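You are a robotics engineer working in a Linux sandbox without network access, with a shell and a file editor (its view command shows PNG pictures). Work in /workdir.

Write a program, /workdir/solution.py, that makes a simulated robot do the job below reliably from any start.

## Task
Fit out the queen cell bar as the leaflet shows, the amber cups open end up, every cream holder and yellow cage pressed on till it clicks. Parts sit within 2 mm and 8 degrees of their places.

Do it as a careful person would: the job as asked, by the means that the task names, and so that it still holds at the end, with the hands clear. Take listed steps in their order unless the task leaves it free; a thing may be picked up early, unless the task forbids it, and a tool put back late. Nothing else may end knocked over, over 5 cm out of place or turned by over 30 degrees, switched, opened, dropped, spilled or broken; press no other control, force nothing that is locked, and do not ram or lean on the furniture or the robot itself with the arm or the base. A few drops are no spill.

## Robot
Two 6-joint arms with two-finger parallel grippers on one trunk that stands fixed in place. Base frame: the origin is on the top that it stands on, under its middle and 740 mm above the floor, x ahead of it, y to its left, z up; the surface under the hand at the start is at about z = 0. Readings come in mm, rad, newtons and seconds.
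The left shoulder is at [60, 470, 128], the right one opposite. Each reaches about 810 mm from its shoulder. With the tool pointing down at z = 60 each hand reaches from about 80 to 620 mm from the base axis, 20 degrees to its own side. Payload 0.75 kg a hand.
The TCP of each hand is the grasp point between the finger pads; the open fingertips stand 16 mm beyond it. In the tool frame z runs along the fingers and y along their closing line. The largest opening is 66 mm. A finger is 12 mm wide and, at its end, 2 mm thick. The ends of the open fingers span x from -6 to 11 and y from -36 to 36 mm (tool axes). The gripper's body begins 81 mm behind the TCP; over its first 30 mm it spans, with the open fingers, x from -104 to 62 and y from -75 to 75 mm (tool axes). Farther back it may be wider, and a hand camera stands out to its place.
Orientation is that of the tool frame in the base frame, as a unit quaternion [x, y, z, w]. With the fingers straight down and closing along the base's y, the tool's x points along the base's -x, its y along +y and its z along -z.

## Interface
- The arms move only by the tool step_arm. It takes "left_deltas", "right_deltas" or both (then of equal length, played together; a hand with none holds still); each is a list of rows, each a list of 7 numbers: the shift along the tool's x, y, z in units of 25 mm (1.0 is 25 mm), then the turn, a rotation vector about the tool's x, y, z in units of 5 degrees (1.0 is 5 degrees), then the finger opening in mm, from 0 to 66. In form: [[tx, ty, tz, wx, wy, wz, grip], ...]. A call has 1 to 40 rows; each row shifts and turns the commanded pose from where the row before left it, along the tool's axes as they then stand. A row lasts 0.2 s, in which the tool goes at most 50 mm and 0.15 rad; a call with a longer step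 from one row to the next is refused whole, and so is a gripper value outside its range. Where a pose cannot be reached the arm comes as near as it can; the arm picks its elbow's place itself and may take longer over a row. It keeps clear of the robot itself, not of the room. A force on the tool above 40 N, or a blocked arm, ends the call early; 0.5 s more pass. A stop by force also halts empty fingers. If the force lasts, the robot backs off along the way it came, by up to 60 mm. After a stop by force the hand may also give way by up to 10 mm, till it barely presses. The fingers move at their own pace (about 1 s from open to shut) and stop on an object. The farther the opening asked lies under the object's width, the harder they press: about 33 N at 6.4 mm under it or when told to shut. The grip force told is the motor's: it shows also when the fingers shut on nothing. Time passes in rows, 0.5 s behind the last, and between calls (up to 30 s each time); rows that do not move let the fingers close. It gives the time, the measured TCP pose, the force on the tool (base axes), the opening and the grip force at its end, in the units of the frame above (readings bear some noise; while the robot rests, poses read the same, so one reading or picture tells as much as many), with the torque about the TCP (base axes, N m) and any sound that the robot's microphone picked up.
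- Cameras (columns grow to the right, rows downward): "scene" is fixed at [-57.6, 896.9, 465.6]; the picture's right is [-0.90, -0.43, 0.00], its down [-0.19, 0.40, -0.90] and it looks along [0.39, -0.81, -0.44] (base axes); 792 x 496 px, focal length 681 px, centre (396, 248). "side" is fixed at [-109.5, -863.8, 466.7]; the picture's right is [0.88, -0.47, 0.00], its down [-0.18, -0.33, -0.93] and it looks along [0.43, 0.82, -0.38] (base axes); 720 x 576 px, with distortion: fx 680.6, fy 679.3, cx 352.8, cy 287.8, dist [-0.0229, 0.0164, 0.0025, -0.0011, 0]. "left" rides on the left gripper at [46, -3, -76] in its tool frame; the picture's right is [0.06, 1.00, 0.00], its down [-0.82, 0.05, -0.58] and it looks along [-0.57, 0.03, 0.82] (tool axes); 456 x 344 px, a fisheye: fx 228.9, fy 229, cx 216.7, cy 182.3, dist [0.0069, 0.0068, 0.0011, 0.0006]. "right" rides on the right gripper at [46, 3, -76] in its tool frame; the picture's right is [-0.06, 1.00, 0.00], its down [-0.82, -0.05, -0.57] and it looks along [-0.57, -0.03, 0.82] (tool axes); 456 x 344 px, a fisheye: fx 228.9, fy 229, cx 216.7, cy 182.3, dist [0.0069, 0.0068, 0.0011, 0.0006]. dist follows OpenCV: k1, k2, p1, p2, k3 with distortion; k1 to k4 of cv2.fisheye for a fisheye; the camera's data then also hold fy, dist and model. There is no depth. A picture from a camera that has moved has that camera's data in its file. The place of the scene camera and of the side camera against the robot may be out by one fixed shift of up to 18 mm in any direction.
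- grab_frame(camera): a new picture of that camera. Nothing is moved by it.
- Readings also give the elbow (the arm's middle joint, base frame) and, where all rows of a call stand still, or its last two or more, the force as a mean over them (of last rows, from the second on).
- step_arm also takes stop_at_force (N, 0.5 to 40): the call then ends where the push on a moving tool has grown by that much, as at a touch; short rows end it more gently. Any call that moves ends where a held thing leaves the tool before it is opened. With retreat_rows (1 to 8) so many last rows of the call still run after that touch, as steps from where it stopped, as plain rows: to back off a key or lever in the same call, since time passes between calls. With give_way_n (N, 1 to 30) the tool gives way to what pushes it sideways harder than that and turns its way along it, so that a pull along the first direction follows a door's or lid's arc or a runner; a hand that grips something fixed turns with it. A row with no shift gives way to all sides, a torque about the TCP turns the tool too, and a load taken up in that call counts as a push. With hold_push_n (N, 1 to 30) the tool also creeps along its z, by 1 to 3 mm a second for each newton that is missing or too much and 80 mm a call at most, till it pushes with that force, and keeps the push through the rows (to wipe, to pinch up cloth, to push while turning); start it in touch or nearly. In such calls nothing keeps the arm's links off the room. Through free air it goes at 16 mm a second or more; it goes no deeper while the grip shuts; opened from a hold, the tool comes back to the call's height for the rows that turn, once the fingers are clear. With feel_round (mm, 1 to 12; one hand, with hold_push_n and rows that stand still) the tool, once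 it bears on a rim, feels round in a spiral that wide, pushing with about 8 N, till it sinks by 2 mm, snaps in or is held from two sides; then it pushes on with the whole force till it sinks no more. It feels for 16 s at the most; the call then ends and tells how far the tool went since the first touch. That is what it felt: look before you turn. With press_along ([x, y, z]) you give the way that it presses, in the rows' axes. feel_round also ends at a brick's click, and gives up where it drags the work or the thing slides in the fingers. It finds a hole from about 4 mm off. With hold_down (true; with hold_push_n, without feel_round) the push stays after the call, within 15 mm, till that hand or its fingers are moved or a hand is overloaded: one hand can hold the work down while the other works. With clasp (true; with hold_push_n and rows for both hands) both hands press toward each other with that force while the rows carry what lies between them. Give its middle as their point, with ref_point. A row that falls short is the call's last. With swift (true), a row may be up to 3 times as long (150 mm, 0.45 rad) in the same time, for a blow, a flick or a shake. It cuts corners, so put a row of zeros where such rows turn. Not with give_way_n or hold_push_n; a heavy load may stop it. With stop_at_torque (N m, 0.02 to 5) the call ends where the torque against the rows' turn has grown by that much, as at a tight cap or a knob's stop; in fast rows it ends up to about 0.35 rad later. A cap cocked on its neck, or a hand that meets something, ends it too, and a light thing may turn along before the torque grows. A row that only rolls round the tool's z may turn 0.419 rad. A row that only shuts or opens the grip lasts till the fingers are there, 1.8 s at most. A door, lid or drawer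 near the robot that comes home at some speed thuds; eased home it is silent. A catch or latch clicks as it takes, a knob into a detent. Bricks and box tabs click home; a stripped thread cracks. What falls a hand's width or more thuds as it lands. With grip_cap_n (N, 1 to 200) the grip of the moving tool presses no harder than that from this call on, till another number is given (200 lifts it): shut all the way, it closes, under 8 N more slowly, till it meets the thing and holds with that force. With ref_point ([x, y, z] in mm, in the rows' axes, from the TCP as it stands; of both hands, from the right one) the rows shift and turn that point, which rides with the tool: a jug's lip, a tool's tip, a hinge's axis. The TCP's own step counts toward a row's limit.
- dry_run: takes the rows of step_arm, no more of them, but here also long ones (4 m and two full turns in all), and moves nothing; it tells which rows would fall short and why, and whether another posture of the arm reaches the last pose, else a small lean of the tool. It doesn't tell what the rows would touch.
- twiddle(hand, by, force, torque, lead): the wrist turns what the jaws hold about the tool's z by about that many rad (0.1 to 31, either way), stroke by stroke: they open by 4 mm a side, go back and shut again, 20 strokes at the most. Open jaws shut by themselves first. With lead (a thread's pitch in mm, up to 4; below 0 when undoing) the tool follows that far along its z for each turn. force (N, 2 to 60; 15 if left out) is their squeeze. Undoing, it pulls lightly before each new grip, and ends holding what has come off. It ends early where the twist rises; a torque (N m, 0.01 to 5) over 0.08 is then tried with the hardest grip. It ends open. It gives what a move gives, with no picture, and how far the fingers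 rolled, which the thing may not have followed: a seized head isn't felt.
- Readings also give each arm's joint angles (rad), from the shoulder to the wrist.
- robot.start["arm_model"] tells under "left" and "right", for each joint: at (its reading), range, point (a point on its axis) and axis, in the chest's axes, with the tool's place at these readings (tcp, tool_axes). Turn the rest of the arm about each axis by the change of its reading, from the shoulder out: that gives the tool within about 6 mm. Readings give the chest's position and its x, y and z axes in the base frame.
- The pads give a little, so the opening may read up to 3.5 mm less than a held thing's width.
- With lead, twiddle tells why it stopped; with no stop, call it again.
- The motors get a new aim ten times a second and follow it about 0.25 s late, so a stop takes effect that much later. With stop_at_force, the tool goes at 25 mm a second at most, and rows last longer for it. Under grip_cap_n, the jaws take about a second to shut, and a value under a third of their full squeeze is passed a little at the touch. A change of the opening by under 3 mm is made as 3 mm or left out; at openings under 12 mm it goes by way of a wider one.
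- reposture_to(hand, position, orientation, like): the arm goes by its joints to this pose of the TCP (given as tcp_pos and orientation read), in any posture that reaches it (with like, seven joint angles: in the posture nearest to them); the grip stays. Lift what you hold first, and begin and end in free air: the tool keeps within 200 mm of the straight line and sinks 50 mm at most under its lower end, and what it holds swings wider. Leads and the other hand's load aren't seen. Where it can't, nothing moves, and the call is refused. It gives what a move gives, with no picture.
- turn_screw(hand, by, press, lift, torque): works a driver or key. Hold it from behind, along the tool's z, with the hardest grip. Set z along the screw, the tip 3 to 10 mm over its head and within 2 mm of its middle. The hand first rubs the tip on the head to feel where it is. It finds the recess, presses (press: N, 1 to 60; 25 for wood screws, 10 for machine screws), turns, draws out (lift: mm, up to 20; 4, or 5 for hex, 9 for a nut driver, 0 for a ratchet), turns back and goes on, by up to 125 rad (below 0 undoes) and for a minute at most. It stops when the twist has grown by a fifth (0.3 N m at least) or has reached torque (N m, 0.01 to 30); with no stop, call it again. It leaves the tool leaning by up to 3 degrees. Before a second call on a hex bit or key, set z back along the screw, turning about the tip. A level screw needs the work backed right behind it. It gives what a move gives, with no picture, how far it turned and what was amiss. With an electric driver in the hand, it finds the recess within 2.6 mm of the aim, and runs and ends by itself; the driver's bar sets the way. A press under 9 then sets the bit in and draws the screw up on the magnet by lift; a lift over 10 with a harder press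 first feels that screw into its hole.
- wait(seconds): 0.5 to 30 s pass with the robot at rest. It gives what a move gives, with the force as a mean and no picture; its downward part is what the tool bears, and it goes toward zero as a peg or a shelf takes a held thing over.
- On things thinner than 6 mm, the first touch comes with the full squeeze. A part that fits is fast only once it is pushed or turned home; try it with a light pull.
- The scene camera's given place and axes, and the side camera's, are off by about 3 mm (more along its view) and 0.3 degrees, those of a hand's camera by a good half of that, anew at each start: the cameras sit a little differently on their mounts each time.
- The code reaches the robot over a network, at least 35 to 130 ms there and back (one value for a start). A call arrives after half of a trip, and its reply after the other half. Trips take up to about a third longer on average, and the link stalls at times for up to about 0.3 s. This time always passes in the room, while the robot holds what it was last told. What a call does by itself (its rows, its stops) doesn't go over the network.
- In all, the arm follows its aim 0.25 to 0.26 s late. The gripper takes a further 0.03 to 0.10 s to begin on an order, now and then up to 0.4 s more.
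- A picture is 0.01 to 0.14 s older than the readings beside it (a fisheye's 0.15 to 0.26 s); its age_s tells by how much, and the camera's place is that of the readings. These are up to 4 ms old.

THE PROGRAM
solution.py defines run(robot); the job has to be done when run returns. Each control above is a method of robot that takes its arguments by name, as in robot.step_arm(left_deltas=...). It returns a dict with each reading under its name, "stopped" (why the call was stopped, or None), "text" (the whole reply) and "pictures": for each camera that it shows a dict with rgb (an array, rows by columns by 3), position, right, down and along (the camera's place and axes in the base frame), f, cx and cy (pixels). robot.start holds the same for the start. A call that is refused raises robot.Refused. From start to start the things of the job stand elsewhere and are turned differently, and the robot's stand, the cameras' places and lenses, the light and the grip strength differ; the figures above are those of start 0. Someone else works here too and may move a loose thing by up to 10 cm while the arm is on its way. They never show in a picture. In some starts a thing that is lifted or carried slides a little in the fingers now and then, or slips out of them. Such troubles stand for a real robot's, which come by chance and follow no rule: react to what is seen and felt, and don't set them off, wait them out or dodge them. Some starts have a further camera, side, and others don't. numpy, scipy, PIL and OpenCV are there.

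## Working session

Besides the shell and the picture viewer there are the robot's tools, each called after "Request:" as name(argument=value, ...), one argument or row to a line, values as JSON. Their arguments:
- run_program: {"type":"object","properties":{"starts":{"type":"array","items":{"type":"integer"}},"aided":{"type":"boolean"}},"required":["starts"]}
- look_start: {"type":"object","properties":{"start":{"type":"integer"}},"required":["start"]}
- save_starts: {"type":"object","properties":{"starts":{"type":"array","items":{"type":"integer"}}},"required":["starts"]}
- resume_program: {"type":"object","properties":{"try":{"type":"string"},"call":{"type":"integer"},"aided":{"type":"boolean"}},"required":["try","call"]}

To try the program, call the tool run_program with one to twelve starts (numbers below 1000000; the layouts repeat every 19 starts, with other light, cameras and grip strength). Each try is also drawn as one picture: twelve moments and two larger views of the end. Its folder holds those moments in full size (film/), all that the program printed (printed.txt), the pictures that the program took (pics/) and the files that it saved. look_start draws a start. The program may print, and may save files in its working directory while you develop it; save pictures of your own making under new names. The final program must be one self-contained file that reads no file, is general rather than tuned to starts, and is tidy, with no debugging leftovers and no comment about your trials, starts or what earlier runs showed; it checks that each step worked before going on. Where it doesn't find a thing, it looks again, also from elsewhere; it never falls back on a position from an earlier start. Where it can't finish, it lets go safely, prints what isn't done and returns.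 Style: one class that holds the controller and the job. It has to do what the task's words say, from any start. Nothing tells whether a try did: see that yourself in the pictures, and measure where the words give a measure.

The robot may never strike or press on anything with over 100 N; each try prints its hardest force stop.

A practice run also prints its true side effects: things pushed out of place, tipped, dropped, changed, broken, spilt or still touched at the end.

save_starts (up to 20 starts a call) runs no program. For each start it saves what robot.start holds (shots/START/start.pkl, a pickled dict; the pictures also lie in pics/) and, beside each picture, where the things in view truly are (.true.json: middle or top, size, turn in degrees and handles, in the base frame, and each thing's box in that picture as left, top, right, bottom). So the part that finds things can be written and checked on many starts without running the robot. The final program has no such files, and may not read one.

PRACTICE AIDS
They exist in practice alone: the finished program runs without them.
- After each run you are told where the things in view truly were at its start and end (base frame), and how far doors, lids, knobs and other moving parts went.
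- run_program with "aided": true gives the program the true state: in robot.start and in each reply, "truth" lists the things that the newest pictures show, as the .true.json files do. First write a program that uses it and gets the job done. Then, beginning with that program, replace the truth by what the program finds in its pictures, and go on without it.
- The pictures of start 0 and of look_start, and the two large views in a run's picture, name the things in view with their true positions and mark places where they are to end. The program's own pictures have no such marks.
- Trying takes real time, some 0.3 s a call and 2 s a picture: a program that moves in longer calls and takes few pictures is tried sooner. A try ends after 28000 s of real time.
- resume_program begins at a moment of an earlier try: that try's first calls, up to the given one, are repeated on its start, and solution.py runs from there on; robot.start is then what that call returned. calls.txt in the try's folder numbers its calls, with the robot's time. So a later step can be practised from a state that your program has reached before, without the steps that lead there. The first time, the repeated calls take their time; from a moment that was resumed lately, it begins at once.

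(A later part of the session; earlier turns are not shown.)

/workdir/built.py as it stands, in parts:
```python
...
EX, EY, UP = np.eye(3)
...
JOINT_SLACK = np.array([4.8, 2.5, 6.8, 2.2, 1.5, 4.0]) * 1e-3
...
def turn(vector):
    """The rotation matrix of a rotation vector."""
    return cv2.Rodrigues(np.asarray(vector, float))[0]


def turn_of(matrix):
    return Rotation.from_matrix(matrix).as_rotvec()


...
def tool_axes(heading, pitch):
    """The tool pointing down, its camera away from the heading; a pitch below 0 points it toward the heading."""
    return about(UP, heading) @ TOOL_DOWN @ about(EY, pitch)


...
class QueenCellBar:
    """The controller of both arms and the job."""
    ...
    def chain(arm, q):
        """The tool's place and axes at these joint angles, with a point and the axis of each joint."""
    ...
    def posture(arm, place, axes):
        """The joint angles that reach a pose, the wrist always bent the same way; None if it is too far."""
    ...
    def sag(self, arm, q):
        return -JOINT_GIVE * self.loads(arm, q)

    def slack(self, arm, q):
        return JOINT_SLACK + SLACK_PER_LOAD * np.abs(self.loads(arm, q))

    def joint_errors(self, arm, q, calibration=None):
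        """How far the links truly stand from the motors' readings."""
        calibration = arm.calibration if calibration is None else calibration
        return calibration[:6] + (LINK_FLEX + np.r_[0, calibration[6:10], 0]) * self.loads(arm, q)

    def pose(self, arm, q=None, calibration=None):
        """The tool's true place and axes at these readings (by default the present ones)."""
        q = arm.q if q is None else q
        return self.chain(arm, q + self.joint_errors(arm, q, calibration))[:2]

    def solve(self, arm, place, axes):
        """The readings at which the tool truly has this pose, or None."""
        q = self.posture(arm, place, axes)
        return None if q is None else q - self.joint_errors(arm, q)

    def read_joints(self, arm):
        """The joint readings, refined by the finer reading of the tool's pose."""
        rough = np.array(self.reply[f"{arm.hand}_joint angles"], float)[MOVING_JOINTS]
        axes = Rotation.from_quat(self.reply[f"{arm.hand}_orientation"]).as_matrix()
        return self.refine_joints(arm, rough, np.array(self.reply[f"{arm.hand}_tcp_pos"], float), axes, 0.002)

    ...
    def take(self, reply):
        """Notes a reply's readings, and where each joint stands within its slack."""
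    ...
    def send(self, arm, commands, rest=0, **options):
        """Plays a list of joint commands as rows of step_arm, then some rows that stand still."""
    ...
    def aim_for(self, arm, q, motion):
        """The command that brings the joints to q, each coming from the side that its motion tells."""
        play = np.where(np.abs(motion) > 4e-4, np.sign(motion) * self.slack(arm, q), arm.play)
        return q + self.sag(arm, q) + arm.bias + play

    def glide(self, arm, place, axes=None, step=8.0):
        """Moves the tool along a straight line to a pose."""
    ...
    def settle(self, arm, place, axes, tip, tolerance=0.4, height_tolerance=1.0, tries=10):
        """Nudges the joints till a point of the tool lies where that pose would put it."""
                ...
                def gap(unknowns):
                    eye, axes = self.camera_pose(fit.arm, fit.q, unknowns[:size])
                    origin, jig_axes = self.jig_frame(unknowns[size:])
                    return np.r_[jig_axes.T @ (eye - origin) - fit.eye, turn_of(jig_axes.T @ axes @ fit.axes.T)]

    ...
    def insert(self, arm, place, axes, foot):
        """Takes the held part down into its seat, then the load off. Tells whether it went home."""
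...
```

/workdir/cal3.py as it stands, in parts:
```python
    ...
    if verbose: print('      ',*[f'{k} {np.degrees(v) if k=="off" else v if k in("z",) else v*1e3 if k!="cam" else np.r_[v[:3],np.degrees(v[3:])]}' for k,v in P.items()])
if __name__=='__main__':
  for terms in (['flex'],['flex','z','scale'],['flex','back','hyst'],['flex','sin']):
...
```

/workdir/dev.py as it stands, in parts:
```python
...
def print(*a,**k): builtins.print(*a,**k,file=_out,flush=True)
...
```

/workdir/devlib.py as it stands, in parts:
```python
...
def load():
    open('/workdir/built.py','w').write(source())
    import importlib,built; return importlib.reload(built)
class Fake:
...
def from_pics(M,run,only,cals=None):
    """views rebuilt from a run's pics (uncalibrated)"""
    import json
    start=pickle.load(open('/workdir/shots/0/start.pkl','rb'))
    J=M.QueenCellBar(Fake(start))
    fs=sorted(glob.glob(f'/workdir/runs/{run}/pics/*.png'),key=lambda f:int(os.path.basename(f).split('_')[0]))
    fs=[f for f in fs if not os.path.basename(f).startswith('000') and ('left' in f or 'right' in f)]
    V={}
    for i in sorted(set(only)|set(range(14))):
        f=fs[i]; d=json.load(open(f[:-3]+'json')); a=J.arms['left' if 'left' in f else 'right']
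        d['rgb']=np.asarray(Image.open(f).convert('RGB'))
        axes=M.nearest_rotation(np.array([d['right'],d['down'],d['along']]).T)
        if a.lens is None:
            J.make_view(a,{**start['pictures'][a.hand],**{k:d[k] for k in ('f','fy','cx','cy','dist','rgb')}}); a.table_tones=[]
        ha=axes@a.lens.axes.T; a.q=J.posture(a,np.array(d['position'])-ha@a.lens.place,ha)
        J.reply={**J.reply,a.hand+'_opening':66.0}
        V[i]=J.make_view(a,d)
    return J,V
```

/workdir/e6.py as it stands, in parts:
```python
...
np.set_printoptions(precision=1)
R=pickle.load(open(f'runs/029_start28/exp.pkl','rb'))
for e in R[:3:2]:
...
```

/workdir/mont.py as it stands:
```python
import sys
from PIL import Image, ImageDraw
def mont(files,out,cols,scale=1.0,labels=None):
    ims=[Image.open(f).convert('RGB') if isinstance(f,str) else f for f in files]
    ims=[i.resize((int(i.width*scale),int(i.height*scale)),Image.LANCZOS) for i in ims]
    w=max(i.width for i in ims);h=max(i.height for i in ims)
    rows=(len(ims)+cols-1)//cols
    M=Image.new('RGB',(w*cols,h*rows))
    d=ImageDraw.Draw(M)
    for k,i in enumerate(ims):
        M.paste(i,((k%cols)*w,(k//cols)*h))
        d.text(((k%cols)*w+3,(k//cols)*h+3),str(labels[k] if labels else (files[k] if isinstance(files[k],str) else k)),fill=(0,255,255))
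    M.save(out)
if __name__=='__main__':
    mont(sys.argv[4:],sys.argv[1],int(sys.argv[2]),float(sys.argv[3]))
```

```bash
cd /workdir && cat > e10.py <<'EOF'
from devlib import *
np.set_printoptions(precision=1)
for p in range(4):
  for s in (28,31,38):
    e=pickle.load(open(f'runs/029_start{s}/exp.pkl','rb'))[p]; S=e['S']*1e3
    out=[];sd=[];b=[]
    for j in range(6):
        dq=np.diff(S[:,6+j]); dc=np.diff(S[:,j]); lag=(S[1:,j]-S[1:,6+j])
        # same direction twice running, judged by the command only
        run=np.zeros(len(dc)); acc=0
        for k in range(len(dc)):
            acc=acc+dc[k] if acc*dc[k]>=0 else dc[k]; run[k]=acc
        need=2*e['slack'][j]*1e3+6
        up=(run>need)&(dc>0); dn=(run<-need)&(dc<0)
        if up.sum()<2 or dn.sum()<2: out.append(np.nan); sd.append(np.nan); b.append(np.nan); continue
        out.append((lag[up].mean()-lag[dn].mean())/2); sd.append(np.r_[lag[up]-lag[up].mean(),lag[dn]-lag[dn].mean()].std()); b.append((lag[up].mean()+lag[dn].mean())/2-e['sag'][j]*1e3)
    print(p,s,e['hand'][0],'slack',np.array(out),'sd',np.array(sd),'bias',np.array(b))
  print('   model',e['slack']*1e3,'loads',e['loads'],'q',S[0,6:12]/1e3)
EOF
python3 e10.py; head -c 1500 runs/028_start20/calls.txt; ls runs/028_start20
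```

```text
0 28 l slack [ 6.5  nan -3.2  1.9 -0.4  3. ] sd [ 1.3  nan 16.8  2.2  9.3  3. ] bias [ 0.1  nan  5.7 -1.5 -3.5  0.3]
0 31 l slack [ 4.5  nan -6.3  2.3  3.8  5.3] sd [ 1.1  nan 12.3  1.9  8.   2.4] bias [ 0.2  nan -7.5 -0.2  2.8 -0.4]
0 38 l slack [ 5.6  nan -8.3  2.   4.   5.7] sd [ 1.2  nan 17.5  2.  11.6  2.7] bias [ 0.5  nan -8.7 -1.5 -0.2  0.3]
   model [ 4.8 13.8  6.8  2.2  1.5  4. ] loads [ 0.   8.4  3.3  0.1  0.1 -0. ] q [ 1.3  0.8  0.4 -0.2  1.7 -2.2]
1 28 l slack [6.7 nan 2.  2.1 2.1 4.3] sd [1.4 nan 3.  2.2 3.7 2.1] bias [ 0.4  nan  0.1 -1.5  1.1  1.5]
1 31 l slack [5.4 nan 6.9 1.9 1.6 4.3] sd [1.2 nan 2.7 2.6 3.6 2. ] bias [-0.1  nan -2.8 -0.7  1.9  1.6]
1 38 l slack [5.1 nan 5.7 2.4 2.8 5.5] sd [1.4 nan 3.9 2.7 4.1 3.1] bias [ 0.5  nan -0.4 -1.4  1.9  1.6]
   model [ 4.8 11.9  6.8  2.2  1.5  4. ] loads [0.  7.  3.4 0.  0.  0. ] q [1.2 0.5 1.1 0.  1.6 1.2]
2 28 r slack [4.6 nan 5.8 1.9 1.7 4.9] sd [1.5 nan 3.  1.9 3.  2.7] bias [ 0.2  nan -1.   2.3  1.1  0.1]
2 31 r slack [4.8 nan 9.1 2.4 2.3 4.3] sd [1.2 nan 1.5 2.1 3.1 2.1] bias [-0.1  nan -2.1 -0.   1.2  2.2]
2 38 r slack [4.4 nan 7.5 2.7 1.3 6.5] sd [1.4 nan 2.8 2.3 2.6 2.5] bias [ 0.3  nan -2.3  2.   0.4  1.7]
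   model [4.8 9.1 6.8 2.2 1.5 4. ] loads [ 0.   4.9  3.2 -0.1 -0.1 -0. ] q [0.9 0.1 1.6 0.2 1.6 0.9]
3 28 r slack [ 5.9 14.9  1.1  3.1  2.4  3.1] sd [1.  2.5 3.9 2.3 3.7 2.2] bias [-0.5  3.6  3.4  1.8 -0.1  0.4]
3 31 r slack [ 4.4 13.4  1.8  2.6  2.4  4.8] sd [1.  1.5 4.1 2.4 3.4 2.2] bias [-0.3  4.6  2.5  1.1 -0.1  0.8]
3 38 r slack [ 4.8 12.7  5.8  2.8  2.1  5.8] sd [1.4 3.9 4.5 1.8 4.2 2.1] bias [-0.7  3.6  1.   2.1 -0.8  1.2]
   model [ 4.8 12.7  6.8  2.2  1.5  4. ] loads [0.  7.6 3.3 0.  0.  0. ] q [ 1.3  0.6  0.8 -0.   1.7 -1.8]
1 0.8 s reposture_to
2 1.9 s step_arm
3 2.7 s step_arm
4 2.9 s grab_frame
5 5.2 s step_arm
6 6.1 s reposture_to
7 7.1 s step_arm
8 8.0 s step_arm
9 8.1 s grab_frame
10 14.8 s step_arm
11 15.9 s step_arm
12 17.1 s step_arm
13 18.0 s step_arm
14 18.1 s grab_frame
15 20.6 s step_arm
16 21.5 s step_arm
17 21.6 s grab_frame
18 25.9 s step_arm
19 26.8 s step_arm
20 26.9 s grab_frame
21 29.6 s step_arm
22 30.5 s step_arm
23 30.6 s grab_frame
24 33.9 s step_arm
25 34.8 s step_arm
26 34.9 s grab_frame
27 36.0 s step_arm
28 40.5 s step_arm
29 41.7 s step_arm
30 42.5 s step_arm
31 42.7 s grab_frame
32 45.2 s step_arm
33 46.0 s step_arm
34 46.2 s grab_frame
35 50.5 s step_arm
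36 51.4 s step_arm
37 51.5 s grab_frame
38 54.0 s step_arm
39 54.9 s step_arm
40 55.0 s grab_frame
41 58.4 s step_arm
42 59.2 s step_arm
43 59.3 s grab_frame
44 70.9 s step_arm
45 71.8 s step_arm
46 71.9 s grab_frame
47 75.1 s step_arm
48 76.0 s step_arm
49 76.1 s grab_frame
50 81.3 s step_arm
51 82.2 s step_arm
52 82.3 s grab_frame
53 87.6 s step_arm
54 88.5 s step_arm
55 88.6 s grab_frame
56 97.5 s step_arm
57 102.2 s step_arm
58 103.1 s step_arm
59 103.2 s grab_frame
60 110.6 s step_arm
61 111.4 s step_arm
62 111.5 s grab_frame
63 119.2 s step_arm
64 120.0 s step_arm
65 120.2 s grab_frame
66 129.1 s step_arm
67 132.5 s step_arm
68 133.4 s step_arm
69 133.5 s grab_frame
70 142.3 s step_arm
71 149.1 s step_arm
72 150.0 s step_arm
73 150.1 s grab_frame
74 159.1 s step_arm
75 167.2 s step_arm
76 168.0 s step_arm
77 1calls.txt
film
film.png
log.pkl
out.txt
pics
printed.txt
solution.py
```

```bash
cd /workdir && cat > simarm.py <<'EOF'
# a rough stand-in for the arm in free air: friction bands + noise on the aim that is redrawn along the path
from devlib import *
from scipy.spatial.transform import Rotation
START=pickle.load(open('/workdir/shots/0/start.pkl','rb'))
class Sim:
    Refused=RuntimeError
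    def __init__(s,M,seed):
        s.M=M; s.rng=np.random.default_rng(seed); s.start=dict(START); s.J=M.QueenCellBar(Fake(START)); s.calls=0; s.trace=[]
    def put(s,hand,q):
        J=s.J; s.arm=J.arms[hand]; s.hand=hand; s.q=q.copy(); r=s.rng
        s.slack=J.slack(s.arm,q)*np.array([1.05,1.05,1.1,1.1,1.4,1.2])*np.exp(r.normal(0,0.15,6))
        s.b=r.normal(0,1,6)*np.array([0.4,3,2.5,1.5,1.2,1.2])*1e-3
        s.pose=J.chain(s.arm,q+J.sag(s.arm,q))[:2]; s.n=r.normal(size=6)
    def reply(s):
        p,a=s.J.chain(s.arm,s.q)[:2]; r=dict(START); h=s.hand
        r[h+'_tcp_pos']=p.round(1); r[h+'_orientation']=Rotation.from_matrix(a).as_quat().round(3); r[h+'_joint angles']=np.insert(s.q,2,0).round(3)
        r['text']=''; r['stopped']=None; return r
    def step_arm(s,**k):
        M=s.M; s.calls+=1; sag=s.J.sag(s.arm,s.q)
        for row in k[s.hand+'_deltas']:
            for _ in range(2):
                p,a=s.pose; dp=np.array(row[:3])*12.5; dr=np.radians(np.array(row[3:6])*2.5)
                s.pose=p+a@dp if _==0 else p+a0@dp, a@M.turn(dr); a0=a
                c=np.exp(-(np.linalg.norm(dp)+100*np.linalg.norm(dr))/3.0)
                s.n=c*s.n+np.sqrt(1-c*c)*s.rng.normal(size=6)
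                aim=s.J.posture(s.arm,s.pose[0]+0.42*s.n[:3],M.turn(2.2e-3*s.n[3:])@s.pose[1])
                if aim is not None: s.q=np.clip(s.q,aim-sag-s.b-s.slack,aim-sag-s.b+s.slack)
                s.trace.append(s.q.copy())
        return s.reply()
def make(M,seed,hand,q):
    S=Sim(M,seed); S.put(hand,q)
    class T(M.QueenCellBar):
        def note(s,*a): pass
    J=T(S); arm=J.arms[hand]; arm.command=q+J.sag(arm,q); J.take(S.reply()); return S,J,arm
if __name__=='__main__':
    M=load(); np.set_printoptions(precision=1)
    for p in range(4):
        e=pickle.load(open(f'runs/029_start28/exp.pkl','rb'))[p]; C=e['S'][:,:6]; outs=[]
        for seed in range(4):
            S,J,arm=make(M,seed,e['hand'],C[0]-e['sag']); X=[]
            for c in C: J.send(arm,[c]); X.append(np.r_[c,arm.q])
            X=np.array(X)*1e3; outs.append(np.r_[np.diff(X[:,:6]-X[:,6:],axis=0).std(0),(X[:,:6]-X[:,6:]).std(0)])
        real=[pickle.load(open(f'runs/029_start{s}/exp.pkl','rb'))[p]['S']*1e3 for s in (28,31,38)]
        print(p,'sim ',np.mean(outs,0)); print('  real',np.mean([np.r_[np.diff(X[:,:6]-X[:,6:12],axis=0).std(0),(X[:,:6]-X[:,6:12]).std(0)] for X in real],0))
EOF
python3 simarm.py
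```

```text
0 sim  [ 2.8  5.3 16.8  2.4 11.1  3.   4.6  7.5 15.9  2.5  9.9  4. ]
  real [ 2.9  5.2 16.7  2.8 11.8  3.3  4.6  7.1 15.2  2.6  9.9  4.3]
1 sim  [2.6 3.3 3.8 2.1 3.5 3.1 4.7 6.2 5.5 2.3 3.5 4.1]
  real [2.7 3.5 3.3 2.5 4.1 3.4 4.7 6.8 4.9 2.5 3.8 4.3]
2 sim  [2.9 3.2 3.3 2.3 2.6 2.9 4.  5.7 5.1 2.2 2.9 4.1]
  real [2.8 3.5 3.2 2.8 3.5 3.3 3.8 5.8 4.7 2.7 3.1 4.4]
3 sim  [2.7 3.3 4.1 2.4 4.1 3.2 4.2 7.5 5.4 2.4 4.  4.3]
  real [2.7 3.6 3.7 2.9 4.8 3.2 4.2 8.2 4.7 2.9 4.4 4.3]
```

```bash
cd /workdir && sed -i 's/2.2e-3\*s.n\[3:\]/2.6e-3*s.n[3:]/' simarm.py && cat > e11.py <<'EOF'
from simarm import *
import itertools, types
M=load(); UP=M.UP
CASES=[('right',(250,-226),0,0,63),('right',(260,0),180,0,63),('left',(300,75),180,0,63),('left',(280,-10),180,0,63),('left',(270,-40),180,15,22),('left',(250,-75),160,15,22)]
def old(J,arm,place,axes,foot,entry):
    for attempt in range(5):
        here,ha=J.pose(arm); gap=here+ha@foot-place-axes@foot
        if np.linalg.norm(gap[:2])<0.6 and gap[2]<entry+6 and attempt: break
        J.glide(arm,place+(entry+3.5)*UP,axes,step=5); J.settle(arm,place+(entry+3.5)*UP,axes,foot)
    J.glide(arm,place+7.5*UP,axes,step=2); J.settle(arm,place+7*UP,axes,foot,0.5,1.5,tries=4)
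    bias=arm.bias.copy(); goal=place+axes@foot
    for k in range(20):
        here,ha=J.pose(arm); point=here+ha@foot
        if point[2]<goal[2]+1: break
        q=J.solve(arm,np.r_[goal[:2],point[2]-1.5]-axes@foot,axes)
        J.send(arm,[q+J.sag(arm,q)+bias+0.7*J.slack(arm,q)*np.clip((q-arm.q)/1e-3,-1,1)+[0,0.003*k,0,0,0,0]],rest=2)
def bench(ctl,n=30,cases=CASES):
    for hand,xy,h,p,L in cases:
        out=[]
        for seed in range(n):
            J0=M.QueenCellBar(Fake(START)); S,J,arm=make(M,seed,hand,J0.arms[hand].home)
            axes=M.tool_axes(h,p); foot=axes.T@(-UP)*L; goal=np.r_[xy,45.0 if L>40 else 45.5]; place=goal-axes@foot; entry=13 if L>40 else 5
            q=J.solve(arm,place+30*UP+np.r_[S.rng.normal(0,2,2),0],axes)
            J.send(arm,[J.aim_for(arm,q,q-arm.q)]*2); S.trace=[]; S.calls=0
            try: ctl(J,arm,place,axes,foot,entry)
            except M.Setback as e: continue
            T=[J.pose(arm,q) for q in S.trace]; E=np.array([a+b@foot-goal for a,b in T]); r=np.hypot(E[:,0],E[:,1])
            low=E[:,2]<entry; k=np.argmax(E[:,2]<4.7) if (E[:,2]<4.7).any() else len(E)-1
            out.append((r[:k+1][low[:k+1]].max() if low[:k+1].any() else 0,r[k],r[k:].max(),np.degrees(np.linalg.norm(M.turn_of(T[k][1]@axes.T))),S.calls,E[-1,2]))
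        o=np.array(out); print('%-5s'%hand,xy,h,'e%.2f'%(q[2]-arm.crank),'n',len(o),'exc mean %.1f max %.1f | at rim rms %.2f >1.5: %2.0f%% max %.1f | after %.1f max %.1f | tilt %.1f max %.1f calls %.0f zend %.1f+-%.1f'%(o[:,0].mean(),o[:,0].max(),np.sqrt((o[:,1]**2).mean()),100*(o[:,1]>1.5).mean(),o[:,1].max(),o[:,2].mean(),o[:,2].max(),o[:,3].mean(),o[:,3].max(),o[:,4].mean(),o[:,5].mean(),o[:,5].std()))
if __name__=='__main__': bench(old)
EOF
time python3 e11.py
```

```text
right (250, -226) 0 e1.80 n 30 exc mean 2.0 max 3.9 | at rim rms 1.28 >1.5: 23% max 2.9 | after 1.6 max 3.3 | tilt 0.4 max 0.9 calls 13 zend -1.2+-1.3
right (260, 0) 180 e0.83 n 30 exc mean 2.9 max 5.1 | at rim rms 2.23 >1.5: 67% max 4.4 | after 2.9 max 4.9 | tilt 0.9 max 1.9 calls 17 zend -0.9+-1.3
left  (300, 75) 180 e1.15 n 30 exc mean 2.4 max 4.6 | at rim rms 2.24 >1.5: 67% max 4.6 | after 2.8 max 4.6 | tilt 0.8 max 1.4 calls 14 zend -0.8+-1.6
left  (280, -10) 180 e0.71 n 30 exc mean 2.8 max 4.6 | at rim rms 2.21 >1.5: 60% max 4.6 | after 3.0 max 6.3 | tilt 1.0 max 1.6 calls 18 zend -1.0+-1.7
left  (270, -40) 180 e0.80 n 30 exc mean 1.5 max 3.8 | at rim rms 1.66 >1.5: 40% max 3.8 | after 2.6 max 3.8 | tilt 1.0 max 1.9 calls 14 zend -2.5+-2.7
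left  (250, -75) 160 e0.70 n 30 exc mean 1.5 max 3.8 | at rim rms 1.68 >1.5: 43% max 3.8 | after 2.8 max 4.3 | tilt 1.0 max 1.7 calls 14 zend -1.4+-2.0
real	0m21.062s
user	0m21.101s
sys	0m0.088s
```

```bash
cd /workdir && cat > e12.py <<'EOF'
from e11 import *
turn_of=M.turn_of
P=dict(gain=0.3,w=60.0,pen=(0.8,0.3,2.0),stride=2.0,gate=0.9,wrist=1.0,elb=0.6,tol=0.5,centre_sh=0)
def nudge(J,arm,error,rates):
    weights=np.r_[1,1,0.5,[P['w']]*3]; rates=rates*weights[:,None]; error=error*weights; choices=[]
    for used in itertools.product((0,1),repeat=3):
        free=np.array(used+(1,1,1),bool); motion=np.zeros(6)
        motion[free]=np.linalg.lstsq(rates[:,free],error,rcond=1e-3)[0]
        choices.append((((rates@motion-error)**2).sum()+np.square(P['pen'])@used,motion))
    motion=min(choices,key=lambda c:c[0])[1]
    q=arm.q+motion; cmd=J.aim_for(arm,q,motion)
    for j in (0,2):
        if motion[j]==0: cmd[j]=(q+J.sag(arm,q)+P['gain']*arm.bias)[j] if P['gain']>=0 else (cmd[j]-arm.play[j]*(abs(arm.play[j])>0.8*M.JOINT_SLACK[j]))
    J.send(arm,[cmd])
def settle(J,arm,place,axes,tip,tolerance=0.5,height_tolerance=1.0,tries=10,stride=9):
    goal=place+axes@tip
    for attempt in range(tries+1):
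        here,here_axes,points,joint_axes=J.chain(arm,arm.q+J.joint_errors(arm,arm.q)); point=here+here_axes@tip
        error=np.r_[goal-point,turn_of(axes@here_axes.T)]; off=np.linalg.norm(error[:2])
        if attempt==tries or (off<tolerance and abs(error[2])<height_tolerance): return error[:3]
        error[2]=np.clip(error[2],-stride*(off<P['gate']),stride)*(abs(error[2])>height_tolerance)
        nudge(J,arm,error,np.r_[np.cross(joint_axes,point-points).T,joint_axes.T])
def new(J,arm,place,axes,foot,entry):
    J.glide(arm,place+(entry+4.5)*UP,axes,step=5)
    settle(J,arm,place+(entry+3.5)*UP,axes,foot,P['tol'],2.0)
    settle(J,arm,place-1*UP,axes,foot,9,1.0,tries=30,stride=P['stride'])
if __name__=='__main__':
    M.JOINT_SLACK[:]=np.array([4.8,2.5,6.8,2.2,1.5,4.0])*1e-3
    for ch in eval(sys.argv[1]):
        Q=dict(P); P.update(ch); print(ch)
        S0=M.JOINT_SLACK.copy(); bench(new,cases=[CASES[i] for i in (0,1,3,5)]); P.update(Q)
EOF
time python3 e12.py "[{},{'gain':-1},{'gain':1},{'gain':0},{'stride':1},{'stride':4}]"
```

```text
{}
right (250, -226) 0 e1.80 n 30 exc mean 1.8 max 2.9 | at rim rms 1.23 >1.5: 30% max 2.5 | after 1.7 max 2.9 | tilt 1.7 max 2.2 calls 20 zend -0.2+-2.3
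right (260, 0) 180 e0.83 n 30 exc mean 2.7 max 4.4 | at rim rms 1.62 >1.5: 37% max 4.0 | after 2.4 max 5.2 | tilt 1.5 max 2.2 calls 15 zend -0.9+-0.7
left  (280, -10) 180 e0.71 n 30 exc mean 2.6 max 4.4 | at rim rms 1.98 >1.5: 53% max 3.9 | after 2.6 max 4.3 | tilt 1.5 max 2.3 calls 19 zend -1.0+-0.6
left  (250, -75) 160 e0.70 n 30 exc mean 1.9 max 4.7 | at rim rms 2.11 >1.5: 57% max 4.7 | after 2.8 max 4.7 | tilt 1.3 max 2.4 calls 13 zend -0.9+-0.5
{'gain': -1}
right (250, -226) 0 e1.80 n 30 exc mean 1.8 max 2.9 | at rim rms 1.13 >1.5: 17% max 2.9 | after 1.7 max 3.2 | tilt 1.7 max 2.4 calls 18 zend -0.4+-1.4
right (260, 0) 180 e0.83 n 30 exc mean 2.8 max 4.5 | at rim rms 1.78 >1.5: 40% max 4.0 | after 2.1 max 4.0 | tilt 1.5 max 2.3 calls 16 zend -1.1+-0.6
left  (280, -10) 180 e0.71 n 30 exc mean 2.6 max 4.4 | at rim rms 1.99 >1.5: 53% max 3.9 | after 2.9 max 4.3 | tilt 1.5 max 2.1 calls 18 zend -1.2+-0.5
left  (250, -75) 160 e0.70 n 30 exc mean 1.8 max 4.3 | at rim rms 1.96 >1.5: 53% max 4.3 | after 2.7 max 4.3 | tilt 1.2 max 2.0 calls 14 zend -0.8+-1.1
{'gain': 1}
right (250, -226) 0 e1.80 n 30 exc mean 1.8 max 3.0 | at rim rms 1.15 >1.5: 30% max 2.0 | after 1.7 max 2.5 | tilt 1.7 max 2.4 calls 18 zend -0.5+-1.5
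right (260, 0) 180 e0.83 n 30 exc mean 2.8 max 4.6 | at rim rms 1.72 >1.5: 33% max 4.0 | after 2.2 max 4.0 | tilt 1.5 max 2.3 calls 14 zend -1.1+-0.5
left  (280, -10) 180 e0.71 n 30 exc mean 2.6 max 4.4 | at rim rms 1.78 >1.5: 53% max 3.8 | after 2.4 max 3.8 | tilt 1.4 max 2.2 calls 17 zend -0.9+-0.6
left  (250, -75) 160 e0.70 n 30 exc mean 1.8 max 4.3 | at rim rms 2.05 >1.5: 57% max 4.3 | after 2.8 max 4.7 | tilt 1.2 max 2.0 calls 13 zend -0.8+-0.5
{'gain': 0}
right (250, -226) 0 e1.80 n 30 exc mean 1.8 max 2.9 | at rim rms 1.11 >1.5: 23% max 2.5 | after 1.6 max 2.5 | tilt 1.7 max 2.3 calls 19 zend -0.2+-2.8
right (260, 0) 180 e0.83 n 30 exc mean 2.7 max 4.4 | at rim rms 1.61 >1.5: 33% max 4.0 | after 2.3 max 5.1 | tilt 1.5 max 2.4 calls 15 zend -1.0+-0.5
left  (280, -10) 180 e0.71 n 30 exc mean 2.6 max 5.4 | at rim rms 2.15 >1.5: 50% max 5.4 | after 2.7 max 5.4 | tilt 1.5 max 2.5 calls 16 zend -0.9+-0.8
left  (250, -75) 160 e0.70 n 30 exc mean 1.9 max 4.3 | at rim rms 2.11 >1.5: 60% max 4.3 | after 2.8 max 4.7 | tilt 1.3 max 2.0 calls 14 zend -0.8+-0.9
{'stride': 1}
right (250, -226) 0 e1.80 n 30 exc mean 1.5 max 2.3 | at rim rms 0.65 >1.5:  0% max 1.2 | after 0.6 max 1.2 | tilt 0.9 max 1.2 calls 35 zend 10.0+-1.8
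right (260, 0) 180 e0.83 n 30 exc mean 2.7 max 4.4 | at rim rms 1.48 >1.5: 30% max 4.0 | after 2.2 max 4.8 | tilt 1.4 max 1.9 calls 21 zend 0.2+-2.3
left  (280, -10) 180 e0.71 n 30 exc mean 2.6 max 4.4 | at rim rms 1.89 >1.5: 50% max 3.9 | after 2.5 max 4.5 | tilt 1.4 max 2.2 calls 20 zend -0.2+-1.9
left  (250, -75) 160 e0.70 n 30 exc mean 1.9 max 4.7 | at rim rms 2.11 >1.5: 57% max 4.7 | after 2.8 max 4.7 | tilt 1.3 max 2.4 calls 13 zend -0.8+-0.8
{'stride': 4}
right (250, -226) 0 e1.80 n 30 exc mean 1.8 max 2.9 | at rim rms 1.32 >1.5: 30% max 2.9 | after 1.9 max 3.2 | tilt 1.5 max 2.3 calls 14 zend -0.9+-0.6
right (260, 0) 180 e0.83 n 30 exc mean 2.6 max 4.4 | at rim rms 1.62 >1.5: 37% max 4.0 | after 2.3 max 4.0 | tilt 1.5 max 2.4 calls 16 zend -1.0+-0.6
left  (280, -10) 180 e0.71 n 30 exc mean 2.5 max 4.4 | at rim rms 1.90 >1.5: 50% max 3.8 | after 2.7 max 4.3 | tilt 1.4 max 2.2 calls 19 zend -0.8+-1.1
left  (250, -75) 160 e0.70 n 30 exc mean 1.9 max 4.7 | at rim rms 2.11 >1.5: 57% max 4.7 | after 2.8 max 4.7 | tilt 1.3 max 2.4 calls 14 zend -1.1+-0.6
real	1m14.885s
user	1m14.987s
sys	0m0.081s
```

```bash
cd /workdir && cat > e13.py <<'EOF'
from e12 import *
import e12
np.set_printoptions(precision=1)
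hand,xy,h,p,L=CASES[3]
for seed in (1,2):
    J0=M.QueenCellBar(Fake(START)); S,J,arm=make(M,seed,hand,J0.arms[hand].home)
    axes=M.tool_axes(h,p); foot=axes.T@(-UP)*L; goal=np.r_[xy,45.0]; place=goal-axes@foot
    q=J.solve(arm,place+30*UP,axes); J.send(arm,[J.aim_for(arm,q,q-arm.q)]*2)
    print('slack',S.slack*1e3,'model',J.slack(arm,q)*1e3,'b',S.b*1e3)
    send=J.send
    def spy(arm,cmds,**k):
        c0=arm.command.copy(); q0=arm.q.copy(); send(arm,cmds,**k); a,b=J.pose(arm)
        print('dc',(arm.command-c0)*1e3,'dq',(arm.q-q0)*1e3,'bias',arm.bias*1e3,'E',a+b@foot-goal)
    J.send=spy
    new(J,arm,place,axes,foot,13)
EOF
python3 e13.py | cut -c1-200 | head -50
```

```text
slack [5.3 5.6 7.9 2.  2.4 5.1] model [ 4.8 13.1  6.8  2.2  1.5  4. ] b [-0.2  1.7  0.9  0.4  0.   0.7]
dc [  2.3  12.5  55.2  -2.9 -45.2   8. ] dq [  5.7  38.2  33.5  -7.6 -37.6   3.8] bias [  2.3  12.5  14.4  -0.4 -11.3   0. ] E [-0.5 -0.3  8.3]
dc [ -3.  -16.4 -16.9  -6.2   7.6   3.4] dq [ 0.1 -8.3 -0.3 -4.4 -0.1  0.1] bias [ 2.3  5.2 11.4 -0.4 -6.6  1.5] E [ 0.8 -0.5 12.8]
dc [ 0.1 -7.2 -1.2  4.2  4.7  1.6] dq [-0.  -8.8 -0.1  2.4  2.4  0.9] bias [ 2.3  5.2 10.3 -0.4 -4.3  2.1] E [ 0.3 -0.8 17.5]
dc [-0.   0.  -0.4 -0.   2.7  0.6] dq [-0.1 -0.8  0.1 -0.   1.5 -0. ] bias [ 2.3  5.2  9.8 -0.4 -3.   2.8] E [ 0.1 -0.4 17.9]
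dc [-0.1 27.3 -0.1  0.1  0.4  0.6] dq [ 0.1 13.9 -0.2 -0.2  1.1  6.6] bias [ 2.3  5.2  9.8 -0.2 -3.   2.8] E [-0.3  0.6 10.6]
dc [ 0.1 13.4 -0.2  0.1 -6.8 -7.9] dq [ 0.  19.   0.2  3.6 -2.  -3.5] bias [ 2.3  5.2  9.6 -0.2 -5.6  0.4] E [-1.6  1.1  0.6]
dc [ 0.  -0.   0.1 -4.4 -7.9 -2.3] dq [-0.2  3.1 -4.9 -3.4 -1.2 -2.5] bias [  2.3   5.2   9.6  -0.2 -12.3   0.4] E [-0.1  0.2  0.4]
dc [-0.2 20.3 -4.9  0.3 -3.1  0.1] dq [ -0.2  13.    3.1   0.  -16.   -2.5] bias [ 2.3  5.2  6.6 -0.2 -2.4  0.4] E [ 0.9 -1.7 -7.5]
dc [ -0.2 -66.9 100.6   4.7 -70.7   7.9] dq [  0.5 -56.5  93.1   0.2 -74.4   1.4] bias [2.3 5.2 6.6 0.1 1.3 1.8] E [-0.3  0.1 -5.4]
dc [ 0.5 -7.3 -5.3 -5.   0.9  2. ] dq [ 0.  -5.8  0.2 -5.2  3.1  6.2] bias [2.3 5.2 6.6 0.3 1.3 1.8] E [ 0.8  0.9 -2.4]
dc [ 0.  -4.5  0.2  4.5 -1.6 -8. ] dq [-0.1 -8.7  0.3  4.3 -2.1 -5.8] bias [2.3 5.2 6.6 0.5 1.3 1.8] E [ 0.3 -0.6  2.1]
dc [-0.1 23.9  0.3  0.4  3.4  7.9] dq [-0.1 15.3 -0.2  0.4  2.1  1.4] bias [2.3 5.2 6.6 0.5 1.3 1.8] E [-0.5  1.  -5.9]
dc [ -0.1 -18.6  -0.2   0.2  -5.4  -0.1] dq [ 0.1 -7.6  0.   1.9  0.   1.4] bias [ 2.3  5.2  6.6  0.5 -1.4  1.8] E [-0.7  0.2 -1.9]
slack [5.2 4.6 7.  1.7 2.8 5.7] model [ 4.8 13.1  6.8  2.2  1.5  4. ] b [-0.1  2.3  0.7 -0.8  1.2 -0.4]
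dc [  0.6  11.5  55.2   0.3 -48.1  -2.9] dq [  2.9  28.3  52.   -1.1 -58.4  -6.5] bias [ 0.6 11.5  0.   0.   0.9 -2.9] E [-0.5 -1.1  7.8]
dc [ -2.8 -25.8  -3.9  -7.1   7.6  10.5] dq [ -0.3 -18.3   0.4  -2.7   3.    1.9] bias [ 0.6 11.5  0.  -0.5  5.4  1.4] E [ 0.4 -1.1 17.4]
dc [-0.3  0.   0.4  0.1  4.4  4. ] dq [-0.   0.2 -0.4  0.1  8.7  2. ] bias [ 0.6 11.5  0.  -0.6  4.1  3.4] E [-0.5  0.9 17.4]
dc [-0.  -0.  -0.4 -0.  -3.9  1.9] dq [ 0.1 -0.2  0.4 -1.9 -0.7  0.1] bias [ 0.6 11.5  0.  -0.6  0.9  5.2] E [-0.1  1.  17.4]
dc [ 0.1 -0.   0.4  4.2 -3.7  2. ] dq [ 0.1  0.1 -0.1  8.  -3.7 -0. ] bias [ 0.6 11.5  0.  -2.5  0.9  7.2] E [-1.6 -0.8 17.4]
dc [ 0.1  0.  -0.1 -6.6  0.2  2.1] dq [-0.1  0.1 -0.2 -6.2 -0.4  4. ] bias [ 0.6 11.5  0.  -3.   0.9  7.2] E [-0.1 -0.2 17.4]
dc [-0.1 28.1 -0.2 -0.4 -0.3 -8. ] dq [-0.1 15.4  2.8  0.6 -5.5 -0. ] bias [ 0.6 11.5  0.  -4.   3.7  5.3] E [-0.3  0.1  8.4]
dc [-0.1 14.9  2.9 -0.8 -5.3 -2. ] dq [ 0.1 17.7 -0.3 -5.8 -3.4  0.2] bias [ 0.6 11.5  0.  -3.5  3.7  3.2] E [ 0.8  1.  -0.9]
```

```bash
cd /workdir && python3 - <<'EOF'
s=open('simarm.py').read()
s=s.replace("s.slack=J.slack(s.arm,q)*np.array","s.factor=np.array").replace("M=s.M; s.calls+=1; sag=s.J.sag(s.arm,s.q)\n        for row in k[s.hand+'_deltas']:\n","M=s.M; s.calls+=1\n        for row in k[s.hand+'_deltas']:\n            sag=s.J.sag(s.arm,s.q); s.slack=s.factor*s.J.slack(s.arm,s.q)\n").replace("r.normal(0,0.15,6)","r.normal(0,0.12,6)")
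open('simarm.py','w').write(s)
EOF
python3 e11.py & python3 e12.py "[{},{'gain':-1},{'gain':1},{'stride':1.2},{'stride':4}]" > o1.txt; wait; cat o1.txt
```

```text
right (250, -226) 0 e1.80 n 30 exc mean 1.6 max 2.8 | at rim rms 0.94 >1.5: 13% max 2.0 | after 1.4 max 2.6 | tilt 0.3 max 0.5 calls 13 zend -0.4+-1.0
right (260, 0) 180 e0.83 n 30 exc mean 2.0 max 4.1 | at rim rms 1.36 >1.5: 13% max 4.1 | after 1.7 max 4.2 | tilt 0.3 max 1.1 calls 16 zend -1.3+-1.8
left  (300, 75) 180 e1.15 n 30 exc mean 1.9 max 3.4 | at rim rms 1.25 >1.5: 27% max 2.8 | after 1.5 max 2.8 | tilt 0.3 max 0.7 calls 16 zend -1.0+-1.5
left  (280, -10) 180 e0.71 n 30 exc mean 2.2 max 3.5 | at rim rms 1.43 >1.5: 30% max 3.3 | after 1.9 max 3.7 | tilt 0.4 max 0.8 calls 15 zend -0.6+-1.5
left  (270, -40) 180 e0.80 n 30 exc mean 1.3 max 3.4 | at rim rms 1.43 >1.5: 37% max 3.4 | after 1.8 max 3.7 | tilt 0.4 max 1.0 calls 16 zend -1.6+-1.8
left  (250, -75) 160 e0.70 n 30 exc mean 1.1 max 3.4 | at rim rms 1.29 >1.5: 20% max 3.4 | after 2.0 max 3.4 | tilt 0.4 max 0.8 calls 17 zend -0.9+-1.7
{}
right (250, -226) 0 e1.80 n 30 exc mean 1.8 max 2.5 | at rim rms 0.89 >1.5: 10% max 2.2 | after 1.8 max 3.2 | tilt 1.6 max 2.1 calls 24 zend 0.1+-2.5
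right (260, 0) 180 e0.83 n 30 exc mean 1.9 max 3.5 | at rim rms 1.25 >1.5: 20% max 3.5 | after 1.9 max 3.5 | tilt 1.3 max 2.0 calls 18 zend -1.0+-0.6
left  (280, -10) 180 e0.71 n 30 exc mean 2.4 max 4.9 | at rim rms 1.61 >1.5: 37% max 4.9 | after 2.1 max 4.9 | tilt 1.3 max 1.9 calls 19 zend -0.9+-0.6
left  (250, -75) 160 e0.70 n 30 exc mean 1.3 max 3.4 | at rim rms 1.51 >1.5: 33% max 3.4 | after 1.7 max 3.4 | tilt 0.7 max 1.3 calls 11 zend -1.0+-0.7
{'gain': -1}
right (250, -226) 0 e1.80 n 30 exc mean 1.8 max 2.5 | at rim rms 1.06 >1.5: 17% max 2.2 | after 1.6 max 2.9 | tilt 1.6 max 2.3 calls 21 zend -0.6+-1.3
right (260, 0) 180 e0.83 n 30 exc mean 2.1 max 3.3 | at rim rms 0.95 >1.5:  7% max 2.3 | after 1.5 max 2.5 | tilt 1.2 max 1.6 calls 17 zend -1.1+-0.6
left  (280, -10) 180 e0.71 n 30 exc mean 2.0 max 3.1 | at rim rms 1.22 >1.5: 27% max 2.5 | after 2.1 max 4.4 | tilt 1.1 max 1.9 calls 17 zend -0.8+-0.6
left  (250, -75) 160 e0.70 n 30 exc mean 1.1 max 3.1 | at rim rms 1.28 >1.5: 20% max 3.1 | after 1.8 max 3.2 | tilt 0.7 max 1.3 calls 12 zend -1.1+-0.7
{'gain': 1}
right (250, -226) 0 e1.80 n 30 exc mean 1.7 max 2.5 | at rim rms 0.80 >1.5:  3% max 1.5 | after 1.7 max 3.7 | tilt 1.6 max 2.1 calls 23 zend -0.4+-1.4
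right (260, 0) 180 e0.83 n 30 exc mean 2.0 max 3.5 | at rim rms 1.37 >1.5: 23% max 3.5 | after 1.9 max 3.6 | tilt 1.3 max 1.8 calls 16 zend -0.8+-0.6
left  (280, -10) 180 e0.71 n 30 exc mean 2.2 max 4.0 | at rim rms 1.19 >1.5: 30% max 2.8 | after 2.0 max 4.0 | tilt 1.1 max 1.7 calls 20 zend -1.1+-0.6
left  (250, -75) 160 e0.70 n 30 exc mean 1.1 max 3.1 | at rim rms 1.23 >1.5: 23% max 3.1 | after 1.7 max 3.1 | tilt 0.6 max 1.1 calls 13 zend -0.8+-0.6
{'stride': 1.2}
right (250, -226) 0 e1.80 n 30 exc mean 1.6 max 2.7 | at rim rms 0.66 >1.5:  0% max 1.4 | after 0.6 max 1.4 | tilt 1.1 max 1.4 calls 34 zend 8.3+-2.0
right (260, 0) 180 e0.83 n 30 exc mean 1.8 max 3.4 | at rim rms 1.08 >1.5: 17% max 1.9 | after 2.0 max 4.0 | tilt 1.3 max 1.9 calls 21 zend -0.9+-0.7
left  (280, -10) 180 e0.71 n 30 exc mean 2.3 max 4.6 | at rim rms 1.45 >1.5: 30% max 4.6 | after 2.0 max 5.3 | tilt 1.4 max 2.5 calls 20 zend -0.9+-0.6
left  (250, -75) 160 e0.70 n 30 exc mean 1.3 max 3.3 | at rim rms 1.51 >1.5: 33% max 3.3 | after 1.8 max 3.3 | tilt 0.7 max 1.4 calls 11 zend -1.0+-0.6
{'stride': 4}
right (250, -226) 0 e1.80 n 30 exc mean 1.7 max 2.7 | at rim rms 1.25 >1.5: 30% max 2.7 | after 1.8 max 3.1 | tilt 1.4 max 2.2 calls 14 zend -0.8+-0.6
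right (260, 0) 180 e0.83 n 30 exc mean 1.7 max 3.6 | at rim rms 1.29 >1.5: 27% max 2.4 | after 1.9 max 3.0 | tilt 1.2 max 2.0 calls 16 zend -0.9+-0.6
left  (280, -10) 180 e0.71 n 30 exc mean 2.1 max 3.8 | at rim rms 1.50 >1.5: 40% max 2.8 | after 2.2 max 4.6 | tilt 1.2 max 2.0 calls 16 zend -0.9+-0.5
left  (250, -75) 160 e0.70 n 30 exc mean 1.1 max 2.6 | at rim rms 1.32 >1.5: 23% max 2.6 | after 1.9 max 3.6 | tilt 0.6 max 1.2 calls 9 zend -1.1+-0.6
```

```bash
cd /workdir && cat > e14.py <<'EOF'
from e11 import *
turn_of=M.turn_of
P=dict(gain=0.5,stride=2.0,gate=1.2,tol=0.6,centre=1,full=0,zg=1.0,hover=4.5,n0=2,shrink=1.0,fine=2.0)
def state(J,arm,goal,tip):
    here,here_axes,points,joint_axes=J.chain(arm,arm.q+J.joint_errors(arm,arm.q)); point=here+here_axes@tip
    return goal-point,np.cross(joint_axes,point-points).T,joint_axes.T
def step(J,arm,error,rates,turns,down):
    m=np.zeros(6); m[[1,3,4]]=np.linalg.solve(rates[:,[1,3,4]],np.r_[P['gain']*error[:2],0 if P['full'] else -down])
    if P['full']: m+=np.linalg.solve(np.r_[rates,turns],[0,0,-down,0,0,0])
    cmd=arm.command+m
    if down: cmd[1]+=P['zg']*(J.slack(arm,arm.q)[1]-arm.play[1])
    J.send(arm,[cmd])
def new(J,arm,place,axes,foot,entry):
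    goal=place+axes@foot
    J.glide(arm,place+(entry+P['hover'])*UP,axes,step=5)
    keep=np.array([0,1,P['full'],0,0,0])
    if P['centre']: J.send(arm,[arm.command-arm.play*(1-keep)-arm.bias*(1-P['shrink'])*(1-keep)])
    for k in range(10):
        e,r,t=state(J,arm,goal,foot)
        if np.linalg.norm(e[:2])<P['tol'] and k>=P['n0']: break
        step(J,arm,e,r,t,0)
    for k in range(60):
        e,r,t=state(J,arm,goal,foot)
        if e[2]>0: break
        step(J,arm,e,r,t,(P['fine'] if -e[2]<8.5 else P['stride'])*(np.linalg.norm(e[:2])<P['gate']))
def job(ch):
    import io,contextlib
    P.update(ch); b=io.StringIO()
    with contextlib.redirect_stdout(b): print(ch); bench(new,n=N,cases=[CASES[i] for i in (0,1,3,5)])
    return b.getvalue()
N=int(sys.argv[2]) if len(sys.argv)>2 else 40
if __name__=='__main__':
    import multiprocessing as mp
    with mp.Pool(2,maxtasksperchild=1) as p:
        for o in p.imap(job,eval(sys.argv[1])): print(o,end='')
EOF
export OMP_NUM_THREADS=1; time python3 e14.py "[{},{'gain':0.25},{'gain':0.8},{'full':1},{'shrink':0.3},{'gate':9},{'fine':1.0},{'centre':0}]"
```

```text
{}
right (250, -226) 0 e1.81 n 40 exc mean 1.5 max 3.2 | at rim rms 0.83 >1.5:  5% max 1.6 | after 1.4 max 2.6 | tilt 1.8 max 2.4 calls 14 zend -1.4+-1.0
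right (260, 0) 180 e0.84 n 40 exc mean 1.7 max 3.6 | at rim rms 1.33 >1.5: 25% max 3.2 | after 1.7 max 3.2 | tilt 1.4 max 2.1 calls 14 zend -1.2+-1.0
left  (280, -10) 180 e0.72 n 40 exc mean 1.8 max 2.9 | at rim rms 1.27 >1.5: 20% max 2.9 | after 1.7 max 3.6 | tilt 1.3 max 2.0 calls 15 zend -2.0+-1.1
left  (250, -75) 160 e0.70 n 40 exc mean 1.0 max 1.9 | at rim rms 1.09 >1.5: 18% max 1.9 | after 1.4 max 2.4 | tilt 0.8 max 1.2 calls 9 zend -2.0+-1.3
{'gain': 0.25}
right (250, -226) 0 e1.81 n 40 exc mean 1.5 max 2.3 | at rim rms 1.02 >1.5:  8% max 2.3 | after 1.4 max 2.4 | tilt 1.9 max 2.5 calls 16 zend -1.6+-1.0
right (260, 0) 180 e0.84 n 40 exc mean 1.8 max 3.5 | at rim rms 1.57 >1.5: 38% max 3.5 | after 1.8 max 3.5 | tilt 1.5 max 2.1 calls 17 zend -1.9+-1.5
left  (280, -10) 180 e0.72 n 40 exc mean 1.8 max 3.0 | at rim rms 1.42 >1.5: 30% max 3.0 | after 1.7 max 3.0 | tilt 1.3 max 2.2 calls 17 zend -1.8+-1.1
left  (250, -75) 160 e0.70 n 40 exc mean 0.9 max 2.2 | at rim rms 1.05 >1.5: 10% max 2.2 | after 1.4 max 2.6 | tilt 0.7 max 1.3 calls 11 zend -1.9+-1.3
{'gain': 0.8}
right (250, -226) 0 e1.81 n 40 exc mean 1.5 max 2.7 | at rim rms 1.03 >1.5: 10% max 2.2 | after 1.3 max 2.2 | tilt 1.9 max 2.5 calls 13 zend -1.1+-0.8
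right (260, 0) 180 e0.84 n 40 exc mean 1.8 max 3.1 | at rim rms 1.22 >1.5: 18% max 3.1 | after 1.5 max 3.1 | tilt 1.4 max 2.0 calls 14 zend -1.8+-1.2
left  (280, -10) 180 e0.72 n 40 exc mean 1.9 max 3.4 | at rim rms 1.36 >1.5: 30% max 2.9 | after 1.8 max 3.4 | tilt 1.3 max 1.9 calls 14 zend -2.4+-1.5
left  (250, -75) 160 e0.70 n 40 exc mean 1.0 max 2.6 | at rim rms 1.13 >1.5: 15% max 2.6 | after 1.6 max 2.6 | tilt 0.8 max 1.3 calls 9 zend -2.1+-1.5
{'full': 1}
right (250, -226) 0 e1.81 n 40 exc mean 1.1 max 2.0 | at rim rms 0.80 >1.5:  5% max 1.8 | after 1.2 max 2.5 | tilt 0.7 max 1.5 calls 12 zend -1.4+-0.9
right (260, 0) 180 e0.84 n 40 exc mean 1.2 max 1.9 | at rim rms 0.89 >1.5: 10% max 1.8 | after 1.2 max 3.2 | tilt 0.7 max 1.4 calls 13 zend -1.6+-1.1
left  (280, -10) 180 e0.72 n 40 exc mean 1.2 max 3.4 | at rim rms 0.84 >1.5:  8% max 1.8 | after 1.1 max 2.6 | tilt 0.6 max 1.1 calls 13 zend -2.1+-1.4
left  (250, -75) 160 e0.70 n 40 exc mean 0.9 max 2.0 | at rim rms 1.01 >1.5: 18% max 2.0 | after 1.3 max 2.2 | tilt 0.6 max 1.2 calls 9 zend -1.7+-1.1
{'shrink': 0.3}
right (250, -226) 0 e1.81 n 40 exc mean 1.6 max 2.6 | at rim rms 1.00 >1.5: 12% max 2.2 | after 1.3 max 2.4 | tilt 1.9 max 2.7 calls 14 zend -1.2+-0.9
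right (260, 0) 180 e0.84 n 40 exc mean 1.7 max 3.2 | at rim rms 1.27 >1.5: 20% max 3.0 | after 1.7 max 3.2 | tilt 1.3 max 2.2 calls 14 zend -1.7+-1.5
left  (280, -10) 180 e0.72 n 40 exc mean 1.8 max 2.5 | at rim rms 1.23 >1.5: 25% max 2.4 | after 1.6 max 4.0 | tilt 1.3 max 1.9 calls 14 zend -2.0+-1.3
left  (250, -75) 160 e0.70 n 40 exc mean 0.9 max 2.2 | at rim rms 0.97 >1.5: 12% max 1.9 | after 1.4 max 2.2 | tilt 0.8 max 1.2 calls 9 zend -1.8+-1.3
{'gate': 9}
right (250, -226) 0 e1.81 n 40 exc mean 1.5 max 3.5 | at rim rms 0.96 >1.5:  8% max 2.3 | after 1.4 max 2.5 | tilt 1.9 max 2.6 calls 12 zend -1.5+-1.0
right (260, 0) 180 e0.84 n 40 exc mean 1.7 max 3.6 | at rim rms 1.27 >1.5: 22% max 3.2 | after 1.6 max 3.3 | tilt 1.4 max 2.1 calls 11 zend -1.9+-1.3
left  (280, -10) 180 e0.72 n 40 exc mean 1.8 max 2.8 | at rim rms 1.36 >1.5: 35% max 2.5 | after 1.7 max 3.5 | tilt 1.4 max 2.1 calls 12 zend -2.2+-1.4
left  (250, -75) 160 e0.70 n 40 exc mean 1.0 max 2.0 | at rim rms 1.15 >1.5: 20% max 2.0 | after 1.5 max 2.5 | tilt 0.8 max 1.3 calls 8 zend -2.0+-1.4
{'fine': 1.0}
right (250, -226) 0 e1.81 n 40 exc mean 1.5 max 3.2 | at rim rms 0.86 >1.5:  2% max 2.0 | after 1.4 max 2.5 | tilt 1.8 max 2.3 calls 15 zend -1.0+-0.7
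right (260, 0) 180 e0.84 n 40 exc mean 1.7 max 3.6 | at rim rms 1.24 >1.5: 20% max 3.1 | after 1.7 max 3.3 | tilt 1.4 max 2.0 calls 15 zend -2.2+-1.4
left  (280, -10) 180 e0.72 n 40 exc mean 1.8 max 2.8 | at rim rms 1.18 >1.5: 22% max 2.4 | after 1.7 max 2.7 | tilt 1.3 max 2.0 calls 16 zend -1.8+-1.2
left  (250, -75) 160 e0.70 n 40 exc mean 1.0 max 2.7 | at rim rms 1.13 >1.5: 20% max 2.7 | after 1.5 max 2.7 | tilt 0.7 max 1.2 calls 11 zend -1.5+-1.2
{'centre': 0}
right (250, -226) 0 e1.81 n 40 exc mean 1.5 max 3.3 | at rim rms 1.14 >1.5: 10% max 3.3 | after 1.4 max 3.3 | tilt 1.7 max 2.3 calls 12 zend -1.6+-1.0
right (260, 0) 180 e0.84 n 40 exc mean 1.8 max 4.3 | at rim rms 1.14 >1.5: 10% max 2.8 | after 1.6 max 2.9 | tilt 1.3 max 1.8 calls 12 zend -2.1+-1.5
left  (280, -10) 180 e0.72 n 40 exc mean 1.7 max 3.5 | at rim rms 1.39 >1.5: 32% max 3.5 | after 1.8 max 3.5 | tilt 1.3 max 1.9 calls 12 zend -2.3+-1.4
left  (250, -75) 160 e0.70 n 40 exc mean 1.0 max 2.3 | at rim rms 1.10 >1.5: 15% max 2.3 | after 1.5 max 2.5 | tilt 0.7 max 1.3 calls 8 zend -2.3+-1.7
real	1m0.418s
user	1m56.196s
sys	0m0.346s
```

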